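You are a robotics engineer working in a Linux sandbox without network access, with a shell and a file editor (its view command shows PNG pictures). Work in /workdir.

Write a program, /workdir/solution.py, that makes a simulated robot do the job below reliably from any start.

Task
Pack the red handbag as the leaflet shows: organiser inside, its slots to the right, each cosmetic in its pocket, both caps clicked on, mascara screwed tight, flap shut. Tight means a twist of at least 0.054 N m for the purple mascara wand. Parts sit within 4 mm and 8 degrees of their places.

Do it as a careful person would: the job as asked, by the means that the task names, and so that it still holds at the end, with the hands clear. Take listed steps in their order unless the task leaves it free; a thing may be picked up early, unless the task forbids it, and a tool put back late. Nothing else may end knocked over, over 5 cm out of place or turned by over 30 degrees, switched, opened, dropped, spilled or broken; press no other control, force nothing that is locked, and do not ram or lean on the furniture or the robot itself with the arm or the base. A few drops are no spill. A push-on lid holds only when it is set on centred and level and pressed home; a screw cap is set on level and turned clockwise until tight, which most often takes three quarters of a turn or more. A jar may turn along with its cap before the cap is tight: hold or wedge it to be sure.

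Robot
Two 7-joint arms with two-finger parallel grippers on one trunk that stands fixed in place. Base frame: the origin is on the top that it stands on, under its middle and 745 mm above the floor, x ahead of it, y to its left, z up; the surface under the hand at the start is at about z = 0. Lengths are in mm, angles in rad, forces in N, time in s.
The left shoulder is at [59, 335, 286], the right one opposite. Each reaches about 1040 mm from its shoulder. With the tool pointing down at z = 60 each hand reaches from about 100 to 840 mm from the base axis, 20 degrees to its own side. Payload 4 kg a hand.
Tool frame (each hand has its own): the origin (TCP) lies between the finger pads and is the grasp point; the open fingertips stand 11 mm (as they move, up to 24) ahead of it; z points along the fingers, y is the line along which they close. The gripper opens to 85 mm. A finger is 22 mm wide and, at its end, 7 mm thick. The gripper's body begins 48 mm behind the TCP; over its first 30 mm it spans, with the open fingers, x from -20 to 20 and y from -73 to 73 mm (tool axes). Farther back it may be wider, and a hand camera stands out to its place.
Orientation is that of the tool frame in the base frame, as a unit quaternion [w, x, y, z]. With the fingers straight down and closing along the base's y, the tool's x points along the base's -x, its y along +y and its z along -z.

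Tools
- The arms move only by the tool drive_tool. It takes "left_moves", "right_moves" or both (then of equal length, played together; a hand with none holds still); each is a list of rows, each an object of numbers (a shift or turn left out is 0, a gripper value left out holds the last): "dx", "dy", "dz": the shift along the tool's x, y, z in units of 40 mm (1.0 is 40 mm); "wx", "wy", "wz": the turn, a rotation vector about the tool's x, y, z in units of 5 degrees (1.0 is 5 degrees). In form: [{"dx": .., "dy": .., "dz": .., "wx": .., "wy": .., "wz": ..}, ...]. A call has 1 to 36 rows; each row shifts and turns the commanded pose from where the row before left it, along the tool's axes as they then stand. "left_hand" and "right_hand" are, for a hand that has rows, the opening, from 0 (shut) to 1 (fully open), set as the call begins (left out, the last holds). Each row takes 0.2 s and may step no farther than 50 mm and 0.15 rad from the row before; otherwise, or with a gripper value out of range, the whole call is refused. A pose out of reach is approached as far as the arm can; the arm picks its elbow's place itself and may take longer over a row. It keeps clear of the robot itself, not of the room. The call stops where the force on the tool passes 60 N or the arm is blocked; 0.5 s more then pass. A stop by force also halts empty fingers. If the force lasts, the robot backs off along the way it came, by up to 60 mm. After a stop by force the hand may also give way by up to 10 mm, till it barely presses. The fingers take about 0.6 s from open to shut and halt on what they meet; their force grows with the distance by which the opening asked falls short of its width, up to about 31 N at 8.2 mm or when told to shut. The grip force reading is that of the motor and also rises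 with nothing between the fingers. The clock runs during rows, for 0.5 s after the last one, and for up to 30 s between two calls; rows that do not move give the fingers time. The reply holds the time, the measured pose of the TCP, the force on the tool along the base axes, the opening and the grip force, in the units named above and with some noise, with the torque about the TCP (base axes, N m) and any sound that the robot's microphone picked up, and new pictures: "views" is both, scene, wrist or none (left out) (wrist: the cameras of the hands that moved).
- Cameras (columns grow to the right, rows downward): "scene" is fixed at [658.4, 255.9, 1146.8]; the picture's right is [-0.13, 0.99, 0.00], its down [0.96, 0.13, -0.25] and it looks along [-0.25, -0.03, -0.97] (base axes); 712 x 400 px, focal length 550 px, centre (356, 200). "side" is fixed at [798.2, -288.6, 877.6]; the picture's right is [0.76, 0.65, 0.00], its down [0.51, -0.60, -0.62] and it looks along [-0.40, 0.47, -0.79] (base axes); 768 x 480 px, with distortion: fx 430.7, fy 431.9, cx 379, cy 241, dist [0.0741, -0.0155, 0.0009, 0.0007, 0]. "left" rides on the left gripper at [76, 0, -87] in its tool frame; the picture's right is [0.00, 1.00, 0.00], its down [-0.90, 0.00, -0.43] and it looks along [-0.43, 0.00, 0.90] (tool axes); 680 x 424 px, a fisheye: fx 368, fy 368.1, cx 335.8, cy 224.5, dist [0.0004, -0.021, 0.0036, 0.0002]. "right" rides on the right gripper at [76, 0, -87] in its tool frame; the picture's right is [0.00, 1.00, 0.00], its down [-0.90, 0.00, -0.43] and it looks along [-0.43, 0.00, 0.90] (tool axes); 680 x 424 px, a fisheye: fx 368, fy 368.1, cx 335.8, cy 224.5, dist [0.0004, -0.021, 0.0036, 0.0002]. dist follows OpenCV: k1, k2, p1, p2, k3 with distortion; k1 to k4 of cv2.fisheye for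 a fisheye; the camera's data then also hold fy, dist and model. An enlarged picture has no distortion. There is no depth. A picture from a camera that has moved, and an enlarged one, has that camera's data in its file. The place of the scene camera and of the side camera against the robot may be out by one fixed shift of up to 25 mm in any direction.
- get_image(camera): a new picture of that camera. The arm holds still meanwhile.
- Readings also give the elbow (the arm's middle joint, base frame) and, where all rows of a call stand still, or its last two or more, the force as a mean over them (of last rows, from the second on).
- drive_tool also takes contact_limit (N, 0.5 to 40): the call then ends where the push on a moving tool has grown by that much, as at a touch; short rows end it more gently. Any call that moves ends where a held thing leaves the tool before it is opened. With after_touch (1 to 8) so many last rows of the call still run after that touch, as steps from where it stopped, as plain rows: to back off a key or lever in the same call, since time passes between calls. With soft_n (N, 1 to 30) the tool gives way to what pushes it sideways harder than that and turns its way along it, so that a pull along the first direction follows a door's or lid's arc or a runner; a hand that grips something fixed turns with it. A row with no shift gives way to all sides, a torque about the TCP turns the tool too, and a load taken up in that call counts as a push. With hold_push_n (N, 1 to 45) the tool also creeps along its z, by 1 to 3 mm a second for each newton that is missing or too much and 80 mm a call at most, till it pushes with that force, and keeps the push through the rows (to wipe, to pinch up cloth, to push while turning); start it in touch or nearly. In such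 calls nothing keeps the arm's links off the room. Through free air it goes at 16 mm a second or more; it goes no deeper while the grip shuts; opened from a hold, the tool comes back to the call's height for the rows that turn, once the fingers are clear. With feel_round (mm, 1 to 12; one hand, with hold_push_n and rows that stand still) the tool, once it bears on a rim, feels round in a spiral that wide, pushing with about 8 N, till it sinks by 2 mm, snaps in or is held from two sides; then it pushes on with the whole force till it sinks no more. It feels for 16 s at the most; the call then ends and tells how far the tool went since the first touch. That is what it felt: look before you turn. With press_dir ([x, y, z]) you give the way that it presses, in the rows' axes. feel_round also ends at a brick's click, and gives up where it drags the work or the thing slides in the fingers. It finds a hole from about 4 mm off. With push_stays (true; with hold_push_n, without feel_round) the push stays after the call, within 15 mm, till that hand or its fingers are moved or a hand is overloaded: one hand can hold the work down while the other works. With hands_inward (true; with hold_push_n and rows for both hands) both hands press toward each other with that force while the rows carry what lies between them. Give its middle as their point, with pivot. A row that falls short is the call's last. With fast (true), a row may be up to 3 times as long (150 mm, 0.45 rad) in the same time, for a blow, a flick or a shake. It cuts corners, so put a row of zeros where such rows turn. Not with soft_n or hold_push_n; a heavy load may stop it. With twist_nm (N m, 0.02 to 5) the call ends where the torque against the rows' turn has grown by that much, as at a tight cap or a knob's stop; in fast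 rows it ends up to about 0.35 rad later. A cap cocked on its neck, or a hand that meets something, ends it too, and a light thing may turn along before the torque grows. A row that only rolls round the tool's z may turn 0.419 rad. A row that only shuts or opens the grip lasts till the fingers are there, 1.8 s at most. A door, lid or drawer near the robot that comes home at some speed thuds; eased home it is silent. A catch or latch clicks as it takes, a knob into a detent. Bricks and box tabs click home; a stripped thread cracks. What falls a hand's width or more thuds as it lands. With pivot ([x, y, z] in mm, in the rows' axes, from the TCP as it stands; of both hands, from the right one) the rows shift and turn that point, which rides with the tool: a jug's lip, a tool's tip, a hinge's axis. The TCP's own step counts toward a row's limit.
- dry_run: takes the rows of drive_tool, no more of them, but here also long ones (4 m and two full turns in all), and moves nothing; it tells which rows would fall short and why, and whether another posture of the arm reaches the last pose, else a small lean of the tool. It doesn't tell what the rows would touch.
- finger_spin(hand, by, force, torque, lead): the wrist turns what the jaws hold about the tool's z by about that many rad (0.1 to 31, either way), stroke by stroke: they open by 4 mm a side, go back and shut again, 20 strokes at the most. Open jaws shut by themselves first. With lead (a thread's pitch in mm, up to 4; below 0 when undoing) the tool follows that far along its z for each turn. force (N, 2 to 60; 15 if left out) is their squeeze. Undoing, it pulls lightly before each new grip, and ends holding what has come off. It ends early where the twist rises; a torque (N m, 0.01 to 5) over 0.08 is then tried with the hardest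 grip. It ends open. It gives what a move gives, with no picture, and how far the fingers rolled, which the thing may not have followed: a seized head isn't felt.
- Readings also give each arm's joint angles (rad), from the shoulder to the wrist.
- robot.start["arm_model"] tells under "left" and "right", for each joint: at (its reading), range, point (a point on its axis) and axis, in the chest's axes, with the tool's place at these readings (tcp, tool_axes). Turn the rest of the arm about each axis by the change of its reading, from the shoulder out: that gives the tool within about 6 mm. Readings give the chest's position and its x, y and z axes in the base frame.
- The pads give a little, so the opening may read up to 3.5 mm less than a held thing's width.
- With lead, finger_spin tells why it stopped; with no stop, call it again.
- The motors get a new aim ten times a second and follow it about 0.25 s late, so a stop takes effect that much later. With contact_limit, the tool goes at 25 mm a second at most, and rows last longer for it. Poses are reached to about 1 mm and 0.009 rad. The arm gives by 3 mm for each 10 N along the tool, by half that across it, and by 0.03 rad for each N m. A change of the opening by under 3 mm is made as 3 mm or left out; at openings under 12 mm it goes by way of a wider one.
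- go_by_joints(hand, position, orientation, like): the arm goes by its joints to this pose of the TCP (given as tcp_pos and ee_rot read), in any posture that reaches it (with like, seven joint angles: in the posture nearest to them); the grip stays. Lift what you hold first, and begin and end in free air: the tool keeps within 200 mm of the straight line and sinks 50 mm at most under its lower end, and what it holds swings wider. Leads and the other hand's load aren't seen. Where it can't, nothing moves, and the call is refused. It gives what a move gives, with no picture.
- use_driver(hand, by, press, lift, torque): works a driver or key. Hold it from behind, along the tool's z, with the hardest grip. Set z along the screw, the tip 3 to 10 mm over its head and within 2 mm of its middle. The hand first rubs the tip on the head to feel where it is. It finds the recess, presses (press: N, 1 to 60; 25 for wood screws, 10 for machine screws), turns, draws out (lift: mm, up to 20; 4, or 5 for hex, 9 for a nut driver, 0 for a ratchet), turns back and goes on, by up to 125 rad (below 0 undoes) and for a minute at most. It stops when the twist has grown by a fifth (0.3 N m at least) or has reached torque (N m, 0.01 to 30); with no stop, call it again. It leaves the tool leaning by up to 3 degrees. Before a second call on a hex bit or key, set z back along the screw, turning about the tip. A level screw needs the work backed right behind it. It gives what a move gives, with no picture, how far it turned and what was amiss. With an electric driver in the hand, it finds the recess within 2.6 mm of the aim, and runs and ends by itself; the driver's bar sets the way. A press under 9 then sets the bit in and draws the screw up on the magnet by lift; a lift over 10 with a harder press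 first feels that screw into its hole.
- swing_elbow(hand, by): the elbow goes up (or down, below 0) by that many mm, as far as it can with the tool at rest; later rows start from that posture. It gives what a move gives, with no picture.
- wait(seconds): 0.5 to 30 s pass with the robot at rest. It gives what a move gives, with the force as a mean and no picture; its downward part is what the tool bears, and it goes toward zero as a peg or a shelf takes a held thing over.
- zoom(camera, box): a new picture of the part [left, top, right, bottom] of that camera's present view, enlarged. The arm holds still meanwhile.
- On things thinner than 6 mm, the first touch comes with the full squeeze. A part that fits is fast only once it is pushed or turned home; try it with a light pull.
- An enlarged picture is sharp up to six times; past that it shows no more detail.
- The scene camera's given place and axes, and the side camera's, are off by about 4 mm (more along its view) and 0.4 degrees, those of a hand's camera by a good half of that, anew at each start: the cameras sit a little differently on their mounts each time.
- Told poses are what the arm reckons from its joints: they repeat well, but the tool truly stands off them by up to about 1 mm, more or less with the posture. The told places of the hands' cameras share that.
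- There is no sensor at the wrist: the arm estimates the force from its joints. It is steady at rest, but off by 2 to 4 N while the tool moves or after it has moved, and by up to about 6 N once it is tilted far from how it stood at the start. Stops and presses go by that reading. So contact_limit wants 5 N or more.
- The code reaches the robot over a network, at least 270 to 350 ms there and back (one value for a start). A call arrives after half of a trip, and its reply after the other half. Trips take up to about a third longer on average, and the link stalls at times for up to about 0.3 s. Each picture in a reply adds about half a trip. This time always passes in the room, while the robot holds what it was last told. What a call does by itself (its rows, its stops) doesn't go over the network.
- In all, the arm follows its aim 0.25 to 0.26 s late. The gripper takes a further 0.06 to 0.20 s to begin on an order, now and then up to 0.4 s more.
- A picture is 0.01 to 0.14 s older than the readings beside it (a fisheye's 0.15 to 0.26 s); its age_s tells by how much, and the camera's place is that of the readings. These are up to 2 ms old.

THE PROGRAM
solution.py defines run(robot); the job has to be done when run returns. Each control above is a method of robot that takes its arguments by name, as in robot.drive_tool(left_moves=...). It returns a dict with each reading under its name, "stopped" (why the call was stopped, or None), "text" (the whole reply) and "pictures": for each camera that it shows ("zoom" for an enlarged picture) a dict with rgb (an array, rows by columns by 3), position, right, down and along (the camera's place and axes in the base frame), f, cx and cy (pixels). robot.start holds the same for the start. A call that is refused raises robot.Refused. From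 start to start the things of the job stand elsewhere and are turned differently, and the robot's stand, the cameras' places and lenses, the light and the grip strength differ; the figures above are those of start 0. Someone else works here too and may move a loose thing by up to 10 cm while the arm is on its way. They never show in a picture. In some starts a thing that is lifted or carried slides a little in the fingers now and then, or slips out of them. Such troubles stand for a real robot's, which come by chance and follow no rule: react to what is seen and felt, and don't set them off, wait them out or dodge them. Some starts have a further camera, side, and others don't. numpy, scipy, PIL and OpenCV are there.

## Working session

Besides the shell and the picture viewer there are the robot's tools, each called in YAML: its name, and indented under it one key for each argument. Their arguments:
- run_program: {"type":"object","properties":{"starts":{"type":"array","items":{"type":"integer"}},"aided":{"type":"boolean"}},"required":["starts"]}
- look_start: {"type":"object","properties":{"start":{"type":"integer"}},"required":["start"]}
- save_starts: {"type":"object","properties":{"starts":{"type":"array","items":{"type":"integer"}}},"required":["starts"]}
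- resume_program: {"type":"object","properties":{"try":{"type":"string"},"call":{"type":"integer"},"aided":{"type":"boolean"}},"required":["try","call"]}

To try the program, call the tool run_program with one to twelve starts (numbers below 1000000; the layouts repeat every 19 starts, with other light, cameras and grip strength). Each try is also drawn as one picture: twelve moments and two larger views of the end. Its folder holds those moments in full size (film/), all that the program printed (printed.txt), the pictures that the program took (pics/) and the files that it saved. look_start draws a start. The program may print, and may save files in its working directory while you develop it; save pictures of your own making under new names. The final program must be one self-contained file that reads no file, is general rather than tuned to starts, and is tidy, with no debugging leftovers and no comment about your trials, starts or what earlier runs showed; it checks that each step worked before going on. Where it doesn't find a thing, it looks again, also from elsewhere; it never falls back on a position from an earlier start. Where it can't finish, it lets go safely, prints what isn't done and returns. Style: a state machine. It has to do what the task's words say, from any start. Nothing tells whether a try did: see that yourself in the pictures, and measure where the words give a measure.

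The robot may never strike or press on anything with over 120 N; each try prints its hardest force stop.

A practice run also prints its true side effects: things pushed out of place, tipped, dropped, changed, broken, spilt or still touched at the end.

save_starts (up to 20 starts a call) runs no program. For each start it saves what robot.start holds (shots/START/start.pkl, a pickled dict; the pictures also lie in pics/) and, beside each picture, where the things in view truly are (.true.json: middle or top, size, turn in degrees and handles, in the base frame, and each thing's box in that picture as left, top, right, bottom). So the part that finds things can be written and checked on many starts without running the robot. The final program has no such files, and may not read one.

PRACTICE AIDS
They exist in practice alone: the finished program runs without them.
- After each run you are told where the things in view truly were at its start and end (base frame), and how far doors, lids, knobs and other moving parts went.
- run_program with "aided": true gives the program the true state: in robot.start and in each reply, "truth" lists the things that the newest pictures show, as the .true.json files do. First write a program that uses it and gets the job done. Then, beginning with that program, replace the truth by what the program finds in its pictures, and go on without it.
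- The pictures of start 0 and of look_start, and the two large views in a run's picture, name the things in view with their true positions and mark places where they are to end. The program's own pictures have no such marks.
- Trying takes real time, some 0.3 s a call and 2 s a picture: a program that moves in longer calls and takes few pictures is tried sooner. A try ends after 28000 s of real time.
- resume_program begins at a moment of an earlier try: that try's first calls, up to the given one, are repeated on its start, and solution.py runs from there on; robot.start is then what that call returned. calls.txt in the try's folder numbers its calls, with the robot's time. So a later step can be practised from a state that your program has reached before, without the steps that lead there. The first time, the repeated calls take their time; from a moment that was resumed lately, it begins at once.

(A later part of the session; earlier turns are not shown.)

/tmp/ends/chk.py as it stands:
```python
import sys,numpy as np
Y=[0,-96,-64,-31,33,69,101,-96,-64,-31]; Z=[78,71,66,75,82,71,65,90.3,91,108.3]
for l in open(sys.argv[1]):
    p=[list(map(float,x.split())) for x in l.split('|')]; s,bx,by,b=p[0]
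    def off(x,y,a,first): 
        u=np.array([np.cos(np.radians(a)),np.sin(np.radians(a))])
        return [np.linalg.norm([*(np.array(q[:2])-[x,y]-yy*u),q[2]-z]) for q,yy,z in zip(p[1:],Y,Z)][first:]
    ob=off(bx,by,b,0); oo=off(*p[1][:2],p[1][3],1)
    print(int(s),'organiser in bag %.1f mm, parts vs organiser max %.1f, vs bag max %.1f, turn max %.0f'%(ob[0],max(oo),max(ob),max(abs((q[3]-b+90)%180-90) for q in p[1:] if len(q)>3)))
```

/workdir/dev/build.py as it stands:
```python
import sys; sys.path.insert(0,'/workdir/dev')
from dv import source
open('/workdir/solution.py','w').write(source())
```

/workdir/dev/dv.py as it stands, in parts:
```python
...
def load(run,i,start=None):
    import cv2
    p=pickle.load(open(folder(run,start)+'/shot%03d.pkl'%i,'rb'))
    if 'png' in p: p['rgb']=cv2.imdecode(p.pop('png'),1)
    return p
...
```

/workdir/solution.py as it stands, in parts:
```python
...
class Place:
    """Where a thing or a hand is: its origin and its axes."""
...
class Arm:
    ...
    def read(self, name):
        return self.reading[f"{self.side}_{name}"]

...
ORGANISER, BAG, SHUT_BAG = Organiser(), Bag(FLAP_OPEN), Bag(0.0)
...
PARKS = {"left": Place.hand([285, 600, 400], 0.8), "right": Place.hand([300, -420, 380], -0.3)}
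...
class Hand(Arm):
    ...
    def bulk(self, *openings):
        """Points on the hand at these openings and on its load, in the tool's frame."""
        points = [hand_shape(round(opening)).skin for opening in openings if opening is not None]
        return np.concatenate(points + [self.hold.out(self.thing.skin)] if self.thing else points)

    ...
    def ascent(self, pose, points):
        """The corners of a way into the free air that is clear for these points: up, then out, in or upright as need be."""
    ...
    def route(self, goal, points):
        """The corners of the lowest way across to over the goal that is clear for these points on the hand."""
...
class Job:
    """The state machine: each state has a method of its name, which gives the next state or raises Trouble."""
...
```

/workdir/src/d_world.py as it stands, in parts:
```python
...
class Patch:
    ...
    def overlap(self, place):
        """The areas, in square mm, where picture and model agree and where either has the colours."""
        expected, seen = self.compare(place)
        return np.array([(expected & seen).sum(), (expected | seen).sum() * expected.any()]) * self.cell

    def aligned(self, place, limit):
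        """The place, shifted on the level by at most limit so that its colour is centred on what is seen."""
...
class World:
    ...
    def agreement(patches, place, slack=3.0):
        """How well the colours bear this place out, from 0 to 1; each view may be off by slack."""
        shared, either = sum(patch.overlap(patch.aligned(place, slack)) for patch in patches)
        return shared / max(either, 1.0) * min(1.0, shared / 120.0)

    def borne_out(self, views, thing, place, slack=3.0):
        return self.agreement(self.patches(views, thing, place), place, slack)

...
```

```bash
cd /workdir; ls runs/075_start233 runs/075_start233/pics | head -90; grep -n "go_by_joints" runs/075_start*/calls.txt | cut -c1-200; sed -n 1,4p runs/075_start233/calls.txt | cut -c1-300
```

```text
runs/075_start233:
calls.txt
film
film.png
pics
printed.txt
solution.py

runs/075_start233/pics:
000_left.json
000_left.png
000_right.json
000_right.png
000_scene.json
000_scene.png
000_side.json
000_side.png
006_scene.json
006_scene.png
007_side.json
007_side.png
010_left.json
010_left.png
012_left.json
012_left.png
015_left.json
015_left.png
019_left.json
019_left.png
022_zoom.json
022_zoom.png
024_zoom.json
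024_zoom.png
027_zoom.json
027_zoom.png
030_zoom.json
030_zoom.png
040_zoom.json
040_zoom.png
053_zoom.json
053_zoom.png
064_zoom.json
064_zoom.png
075_zoom.json
075_zoom.png
085_zoom.json
085_zoom.png
097_left.json
097_left.png
100_left.json
100_left.png
102_zoom.json
102_zoom.png
111_zoom.json
111_zoom.png
114_zoom.json
114_zoom.png
122_zoom.json
122_zoom.png
132_zoom.json
132_zoom.png
145_zoom.json
145_zoom.png
154_zoom.json
154_zoom.png
156_zoom.json
156_zoom.png
165_zoom.json
165_zoom.png
169_zoom.json
169_zoom.png
178_zoom.json
178_zoom.png
180_zoom.json
180_zoom.png
188_zoom.json
188_zoom.png
191_zoom.json
191_zoom.png
195_zoom.json
195_zoom.png
201_zoom.json
201_zoom.png
210_zoom.json
210_zoom.png
212_zoom.json
212_zoom.png
221_zoom.json
221_zoom.png
224_zoom.json
runs/075_start225/calls.txt:426:426 813.0 s go_by_joints
runs/075_start226/calls.txt:13:13 40.8 s go_by_joints
runs/075_start226/calls.txt:363:363 714.3 s go_by_joints
runs/075_start227/calls.txt:13:13 39.9 s go_by_joints
runs/075_start227/calls.txt:475:475 984.1 s go_by_joints
runs/075_start228/calls.txt:13:13 40.6 s go_by_joints
runs/075_start228/calls.txt:340:340 700.8 s go_by_joints
runs/075_start228/calls.txt:432:432 857.8 s go_by_joints
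runs/075_start229/calls.txt:13:13 39.2 s go_by_joints
runs/075_start230/calls.txt:390:390 759.5 s go_by_joints
runs/075_start233/calls.txt:85:85 176.4 s go_by_joints
runs/075_start233/calls.txt:445:445 894.4 s go_by_joints
runs/075_start235/calls.txt:13:13 38.9 s go_by_joints
runs/075_start235/calls.txt:397:397 768.5 s go_by_joints
1 5.4 s drive_tool
2 11.9 s drive_tool
3 13.1 s swing_elbow
4 13.4 s get_image
```

```bash
cd /workdir; python3 - <<'E'
import glob,json,numpy as np
for s in range(225,236):
    out=[]
    for f in sorted(glob.glob(f'runs/075_start{s}/pics/*_zoom.json')):
        j=json.load(open(f)); p=j.get('position'); a=j.get('along')
        out.append((f.split('/')[-1][:3],np.round(p).tolist()))
    # centring views: camera z about 353
    print(s,[o[0] for o in out if 345<o[1][2]<360])
    if s==233: print(out)
E
cat runs/075_start233/pics/040_zoom.json | head -c 700; cat dev/sol_dev.py; sed -n 1,80p dev/hooks.py
```

```text
225 ['038', '051', '375', '385', '464', '473']
226 ['044', '057', '068', '317', '327', '407']
227 ['044', '057', '068', '435', '445', '513', '522']
228 ['044', '057', '356', '365', '469', '479']
229 ['058', '071', '342', '422']
230 ['039', '052', '347', '356', '436']
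231 ['038', '051', '360', '440']
232 ['040', '053', '444', '453', '522', '532', '541']
233 ['040', '053', '064', '075', '085', '102', '393', '402', '484', '493']
[('022', [301.0, 44.0, 317.0]), ('024', [289.0, 3.0, 317.0]), ('027', [246.0, 5.0, 318.0]), ('030', [346.0, 36.0, 275.0]), ('040', [385.0, 296.0, 357.0]), ('053', [385.0, 295.0, 352.0]), ('064', [385.0, 295.0, 353.0]), ('075', [386.0, 295.0, 353.0]), ('085', [385.0, 294.0, 353.0]), ('102', [386.0, 296.0, 353.0]), ('111', [-84.0, 187.0, 342.0]), ('114', [296.0, 104.0, 251.0]), ('122', [36.0, 162.0, 163.0]), ('132', [317.0, -84.0, 182.0]), ('145', [291.0, -83.0, 247.0]), ('154', [371.0, 188.0, 306.0]), ('156', [372.0, 188.0, 239.0]), ('165', [372.0, 187.0, 302.0]), ('169', [426.0, 102.0, 237.0]), ('178', [368.0, 304.0, 306.0]), ('180', [368.0, 306.0, 240.0]), ('188', [366.0, 306.0, 302.0]), ('191', [341.0, 102.0, 275.0]), ('195', [86.0, -87.0, 275.0]), ('201', [243.0, 94.0, 224.0]), ('210', [369.0, 275.0, 303.0]), ('212', [367.0, 274.0, 238.0]), ('221', [368.0, 275.0, 302.0]), ('224', [471.0, 32.0, 213.0]), ('233', [370.0, 187.0, 271.0]), ('235', [370.0, 188.0, 257.0]), ('256', [370.0, 187.0, 303.0]), ('259', [509.0, 34.0, 218.0]), ('268', [368.0, 274.0, 290.0]), ('270', [367.0, 274.0, 267.0]), ('295', [368.0, 274.0, 302.0]), ('297', [473.0, -39.0, 277.0]), ('305', [374.0, 155.0, 330.0]), ('307', [373.0, 156.0, 298.0]), ('390', [372.0, 154.0, 302.0]), ('393', [385.0, 296.0, 353.0]), ('402', [384.0, 297.0, 354.0]), ('405', [314.0, 512.0, 235.0]), ('414', [367.0, 315.0, 305.0]), ('416', [368.0, 315.0, 238.0]), ('424', [368.0, 320.0, 302.0]), ('438', [388.0, 515.0, 245.0]), ('446', [443.0, 367.0, 315.0]), ('448', [443.0, 368.0, 248.0]), ('460', [443.0, 368.0, 302.0]), ('463', [420.0, 572.0, 260.0]), ('471', [366.0, 407.0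, 319.0]), ('473', [367.0, 407.0, 252.0]), ('482', [366.0, 407.0, 302.0]), ('484', [385.0, 296.0, 353.0]), ('493', [385.0, 296.0, 354.0])]
234 []
235 ['042', '055', '334', '344', '353', '422', '432', '441']
{"position": [384.8, 295.5, 357.4], "right": [0.023, -0.9998, 0.0012], "down": [-0.9025, -0.0203, 0.4302], "along": [-0.4301, -0.011, -0.9027], "f": 343.1, "cx": 330.6, "cy": 389.3, "age_s": 0.181}exec(open('/workdir/dev/hooks.py').read())
run=dev_run
"""dev only: run the job with logging"""
import sys; sys.path.insert(0,'/workdir/dev')
import time,traceback
exec(open('/workdir/dev/tr.py').read())
def wrap_log(cls,name,fmt):
    f=getattr(cls,name)
    def g(self,*a,**k):
        t0=time.process_time(); r=f(self,*a,**k); m=fmt(self,r,*a,**k)
        if m: log('   ',name,m,'(%.1fs)'%(time.process_time()-t0))
        return r
    setattr(cls,name,g)
DEPTH=[0]
def quiet(cls,name):
    f=getattr(cls,name)
    def g(self,*a,**k):
        DEPTH[0]+=1
        try: return f(self,*a,**k)
        finally: DEPTH[0]-=1
    setattr(cls,name,g)
ROBOT=[None]; OV=[0]
def tr(th):
    t=ROBOT[0].truth.get(NAMES.get(th)) if ROBOT[0] else None
    return '' if not t else 'TRUE %s %s t%s'%(t['centre'],t['yaw'],t['tilt'])
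def draw(W,view,pairs,tag):
    g=[]
    for th,pl in pairs: g+=W.outline(th,pl,view,True)
    im=overlay(view,g); cv2.putText(im,tag,(5,20),0,.6,(0,255,255),2); cv2.imwrite('ov%03d.jpg'%OV[0],im); OV[0]+=1
    return 'ov%03d'%(OV[0]-1)
for n in ('search','oriented'): quiet(World,n)
quiet(Planner,'plan')
wrap_log(World,'search',lambda W,r,views,th,*a,**k:'%s -> %s %.2f %s'%(th.name,show(th,r[0]),r[1],tr(th)))
wrap_log(World,'refit',lambda W,r,views,th,g,*a,**k:None if DEPTH[0] else '%s share %.2f moved %s %s %s'%(show(th,r[0]),r[1],(r[0].origin-g.origin).round(1),tr(th),draw(W,views[-1],[(th,r[0])],'%s %.2f'%(th.name,r[1])) if views else ''))
wrap_log(World,'borne_out',lambda W,r,views,th,*a,**k:None if DEPTH[0] else '%s %.2f'%(th.name,r))
wrap_log(World,'hollowness',lambda W,r,view,th,pl:'%s %s %s'%(th.name,r,draw(W,view,[(th,pl)],'hollow')))
def plan_text(P,r,th,pl,*a,**k):
    if DEPTH[0]: return
    if r is None: return 'none'
    return '%s %s cost %.2f direct %s tcp %s psi %.0f axis %s open %.0f out %d landing %s'%(th.name,r.hand.side,r.cost,r.direct,r.pose.origin.round(),np.degrees(r.pose.psi),r.pose.axis.round(2),r.opening,len(r.way_out),show(th,r.landing))
wrap_log(Planner,'plan',plan_text)
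def terr(h,th,old):
    t=ROBOT[0].truth.get(NAMES.get(th))
    if not t: return ''
    e=h.pose.within(t['centre'])-old.out(th.middle)
    return '%s true-old(tool) %s tilt %s'%('SLID' if np.linalg.norm(e)>3.2 or 2<t['tilt']<45 else '',e.round(1),t['tilt'])
_ch=Hand.check_hold
def check_hold(self,view):
    old=self.hold; t0=time.process_time(); _ch(self,view); th=self.thing; pl=self.pose@self.hold
    sh=self.world.fit([view],th,pl,self.pose,[.01,0,0,0,0,0],(.6,))[1]; ag=self.world.borne_out([view],th,pl,0.) if 0 else self.world.agreement(self.world.patches([view],th,pl),pl,0.)
    log('    hold',th.name,'shift',(self.hold.origin-old.origin).round(1),'turn',np.degrees(unrot(self.hold.axes@old.axes.T)).round(1),'share %.2f agree %.2f'%(sh,ag),terr(self,th,old),draw(self.world,view,[(th,pl)],'hold'),'(%.1fs)'%(time.process_time()-t0))
Hand.check_hold=check_hold
def state_hook(name):
    f=getattr(Job,name)
    def g(self):
        log('==',name.upper(),self.thing and self.thing.name,'call',ROBOT[0].n,'t',ROBOT[0].last['t'])
        ROBOT[0].snap(self,name)
        if STOP and STOP(self,name): raise SystemExit
        try: return f(self)
        except Trouble as e: log('!! TROUBLE',e); raise
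    setattr(Job,name,g)
STOP=None
for st in State:
    if st is not State.END: state_hook(st.name.lower())
def snap(s,job,name):
    d=dict(state=name,call=s.n,places={th.name:(pl.origin,pl.axes) for th,pl in job.places.items()},cams={h.side:(h.camera.mount.copy(),h.camera.grey,h.camera.balanced,h.parked) for h in job.hands},
      packed=[t.name for t in job.packed],sure=[t.name for t in job.sure],thing=job.thing and job.thing.name,hand=job.hand.side,calibrated=job.calibrated,
      hold=job.hand.thing and (job.hand.hold.origin,job.hand.hold.axes,job.hand.width))
    with open('states.pkl','ab') as f: pickle.dump(d,f)
Log.snap=snap
def dev_run(robot):
    pickle.dump({k:v for k,v in robot.start.items()},open('start.pkl','wb')); robot=ROBOT[0]=Log(robot)
    try: Job(robot).run()
    except SystemExit: pass
    except Exception: log(traceback.format_exc()); print(traceback.format_exc()[-900:])
    log('END t',robot.last['t'],'calls',robot.n,'cpu %.0f'%time.process_time())
def restore(robot,run,start,call=None,state=None):
    """a Job as it stood at the last snapshot at or before the call"""
    robot=ROBOT[0]=Log(robot); now=robot.start
    f=folder(run,start)+'/start.pkl'
    robot.start=pickle.load(open(f if os.path.exists(f) else '/workdir/shots/%d/start.pkl'%start,'rb'))
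    J=Job(robot); d=[x for x in states(run,start) if x['call']<=call and state in(None,x['state'])][-1]
```

```bash
cd /workdir; python3 - <<'E'
p='src/d_world.py'; s=open(p).read()
old="shared, either = sum(patch.overlap(patch.aligned(place, slack)) for patch in patches)"
assert old in s
s=s.replace(old,"shared, either = sum((patch.overlap(patch.aligned(place, slack)) for patch in patches), np.zeros(2))")
open(p,'w').write(s)
E
python3 dev/build.py; python3 -m py_compile solution.py && awk 'length>130' solution.py | wc -l
cat > /tmp/empty.py <<'E'
import pickle,numpy as np
ns={}; exec(open('/workdir/solution.py').read(),ns); globals().update(ns)
class R: start=pickle.load(open('/workdir/shots/7/start.pkl','rb'))
J=Job(R)
for h in J.hands:
    print([p.origin.round() for p in h.ascent(h.pose,h.bulk(85,None))],[p.origin.round() for p in h.ascent(PARKS[h.side],h.bulk(85,None))], h.route(PARKS[h.side],h.bulk(85))[-1].origin)
print(J.world.borne_out([],BAG,Place([300,300,0])))
E
python3 /tmp/empty.py; cp solution.py old/sol_076.py; rm -rf old/src_076; cp -r src old/src_076
cat > /tmp/ends/075.txt <<'E'
225 355 291 89 | 355 292 78 89 | 353 196 71 | 355 228 66 | 355 261 75 | 356 325 82 | 358 361 71 89 | 357 393 65 89 | 353 196 90 | 355 228 91 | 355 261 108
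226 349 287 89 | 350 287 78 89 | 348 191 71 | 349 223 66 | 350 256 75 | 351 320 82 | 352 355 71 90 | 352 387 65 88 | 348 191 90 | 349 223 91 | 350 256 108
227 361 290 90 | 361 290 78 90 | 361 194 71 | 361 227 66 | 361 259 75 | 361 323 82 | 362 359 71 90 | 361 391 65 90 | 361 194 90 | 361 227 91 | 361 259 108
228 355 293 90 | 355 294 78 90 | 356 198 71 | 356 231 66 | 356 263 75 | 356 327 82 | 354 363 71 90 | 355 395 65 90 | 356 198 90 | 356 231 91 | 356 263 108
229 375 303 88 | 377 305 78 88 | 374 209 71 | 375 241 66 | 376 274 75 | 378 338 82 | 378 373 71 89 | 379 406 65 88 | 374 209 90 | 375 241 91 | 376 274 109
230 366 314 91 | 366 313 78 91 | 368 218 71 | 367 250 66 | 367 282 75 | 365 346 82 | 365 382 71 91 | 365 414 65 90 | 368 218 90 | 367 250 91 | 367 282 108
231 346 328 88 | 347 329 78 88 | 344 232 71 | 345 265 66 | 346 298 75 | 349 362 82 | 349 397 71 88 | 351 430 65 88 | 344 232 90 | 345 265 91 | 346 298 108
232 344 328 88 | 343 328 78 88 | 341 232 71 | 342 264 66 | 343 297 75 | 345 362 82 | 346 398 71 88 | 346 428 65 88 | 341 232 90 | 342 264 91 | 343 297 108
233 368 296 92 | 368 296 78 91 | 371 200 71 | 371 232 66 | 369 265 75 | 368 329 82 | 366 365 71 91 | 367 397 65 92 | 371 200 90 | 371 232 91 | 369 265 108
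235 355 301 88 | 355 300 78 88 | 352 205 71 | 353 236 66 | 354 269 75 | 357 334 82 | 358 369 71 88 | 359 401 65 88 | 352 205 90 | 353 236 91 | 354 270 109
E
python3 /tmp/ends/chk.py /tmp/ends/075.txt
```

```text
0
[array([379., 499., 400.]), array([379., 499., 400.])] [array([285., 600., 400.]), array([285., 600., 400.])] [285. 600. 400.]
[array([376.,  22., 400.]), array([376.,  22., 400.])] [array([ 300., -420.,  400.]), array([ 300., -420.,  400.])] [ 300. -420.  380.]
0.0
225 organiser in bag 1.0 mm, parts vs organiser max 1.8, vs bag max 2.1, turn max 0
226 organiser in bag 1.0 mm, parts vs organiser max 1.3, vs bag max 2.1, turn max 1
227 organiser in bag 0.0 mm, parts vs organiser max 1.0, vs bag max 1.0, turn max 0
228 organiser in bag 1.0 mm, parts vs organiser max 1.4, vs bag max 2.2, turn max 0
229 organiser in bag 2.8 mm, parts vs organiser max 1.7, vs bag max 3.1, turn max 1
230 organiser in bag 1.0 mm, parts vs organiser max 1.1, vs bag max 1.2, turn max 1
231 organiser in bag 1.4 mm, parts vs organiser max 1.2, vs bag max 2.1, turn max 0
232 organiser in bag 1.0 mm, parts vs organiser max 1.4, vs bag max 1.8, turn max 0
233 organiser in bag 0.0 mm, parts vs organiser max 1.9, vs bag max 2.5, turn max 1
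235 organiser in bag 1.0 mm, parts vs organiser max 1.3, vs bag max 1.1, turn max 0
```

View /workdir/runs/075_start229/film.png

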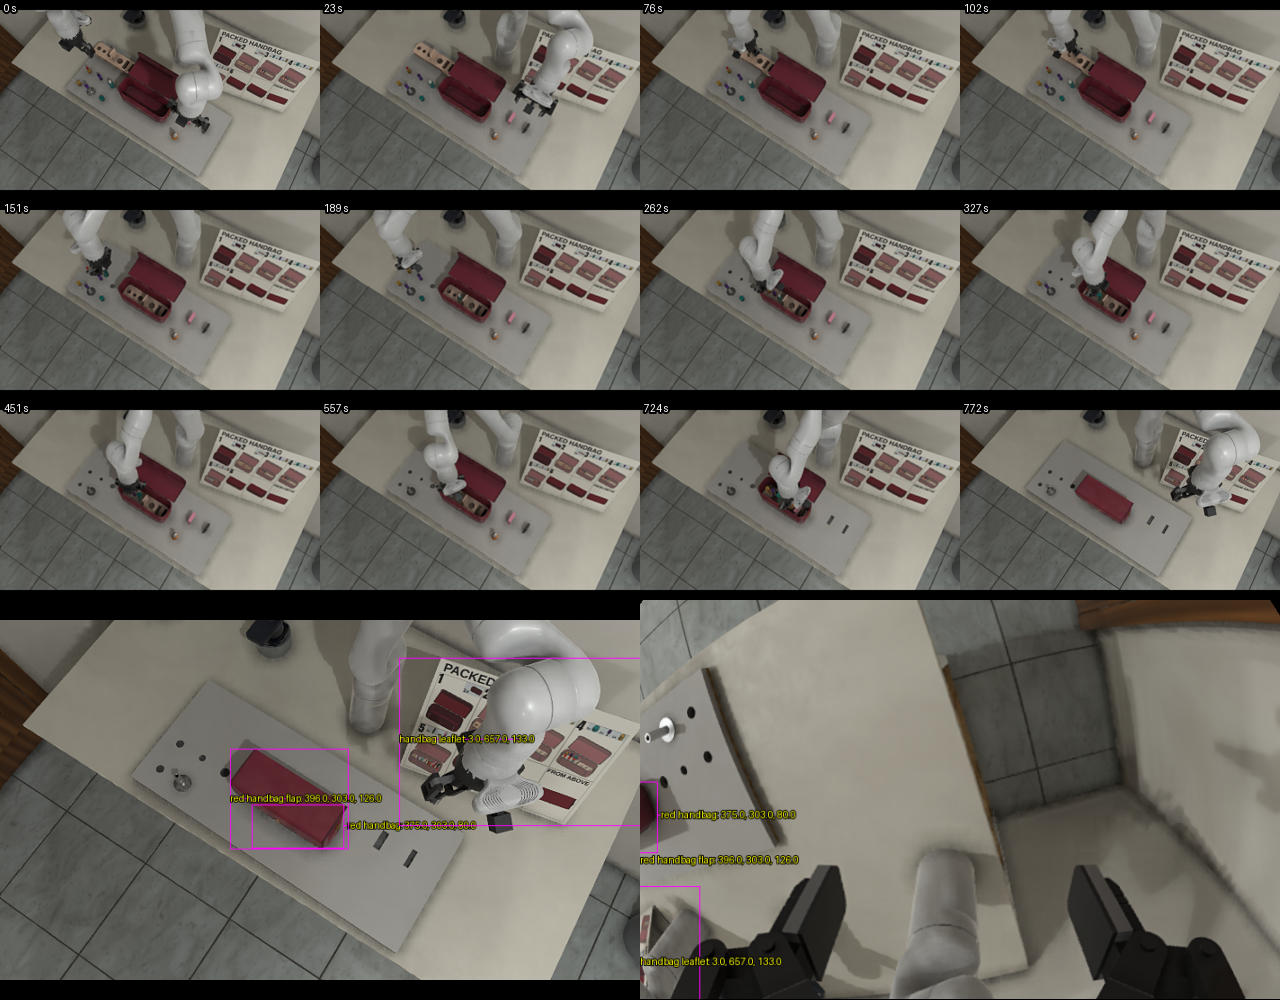

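```bash
cd /workdir; python3 /tmp/cen.py | tail -5
```

```text
061_start175 mascara  [51.9 -2.9] 0.0 | [49.2 -3.1] -0.1 | [49.5 -2.8] 0.2
068_start5 serum ca [51.2  0.7] -0.3 | [49.5  2.7] 0.0 | [49.9  0.9] 0.0
[(('mascara ', 1), 14), (('mascara ', 2), 78), (('mascara ', 3), 2), (('organise', 1), 89), (('organise', 2), 25), (('organise', 3), 1), (('serum ca', 1), 54), (('serum ca', 2), 33), (('serum ca', 3), 3)]
after shift [ 4.91802817e+01 -3.00633803e+00 -3.30985915e-02] [3.38356091 7.77370264 0.2115409 ]
true-est 447 [-48.47628635   3.44608501] [3.63185282 8.30191087]
```

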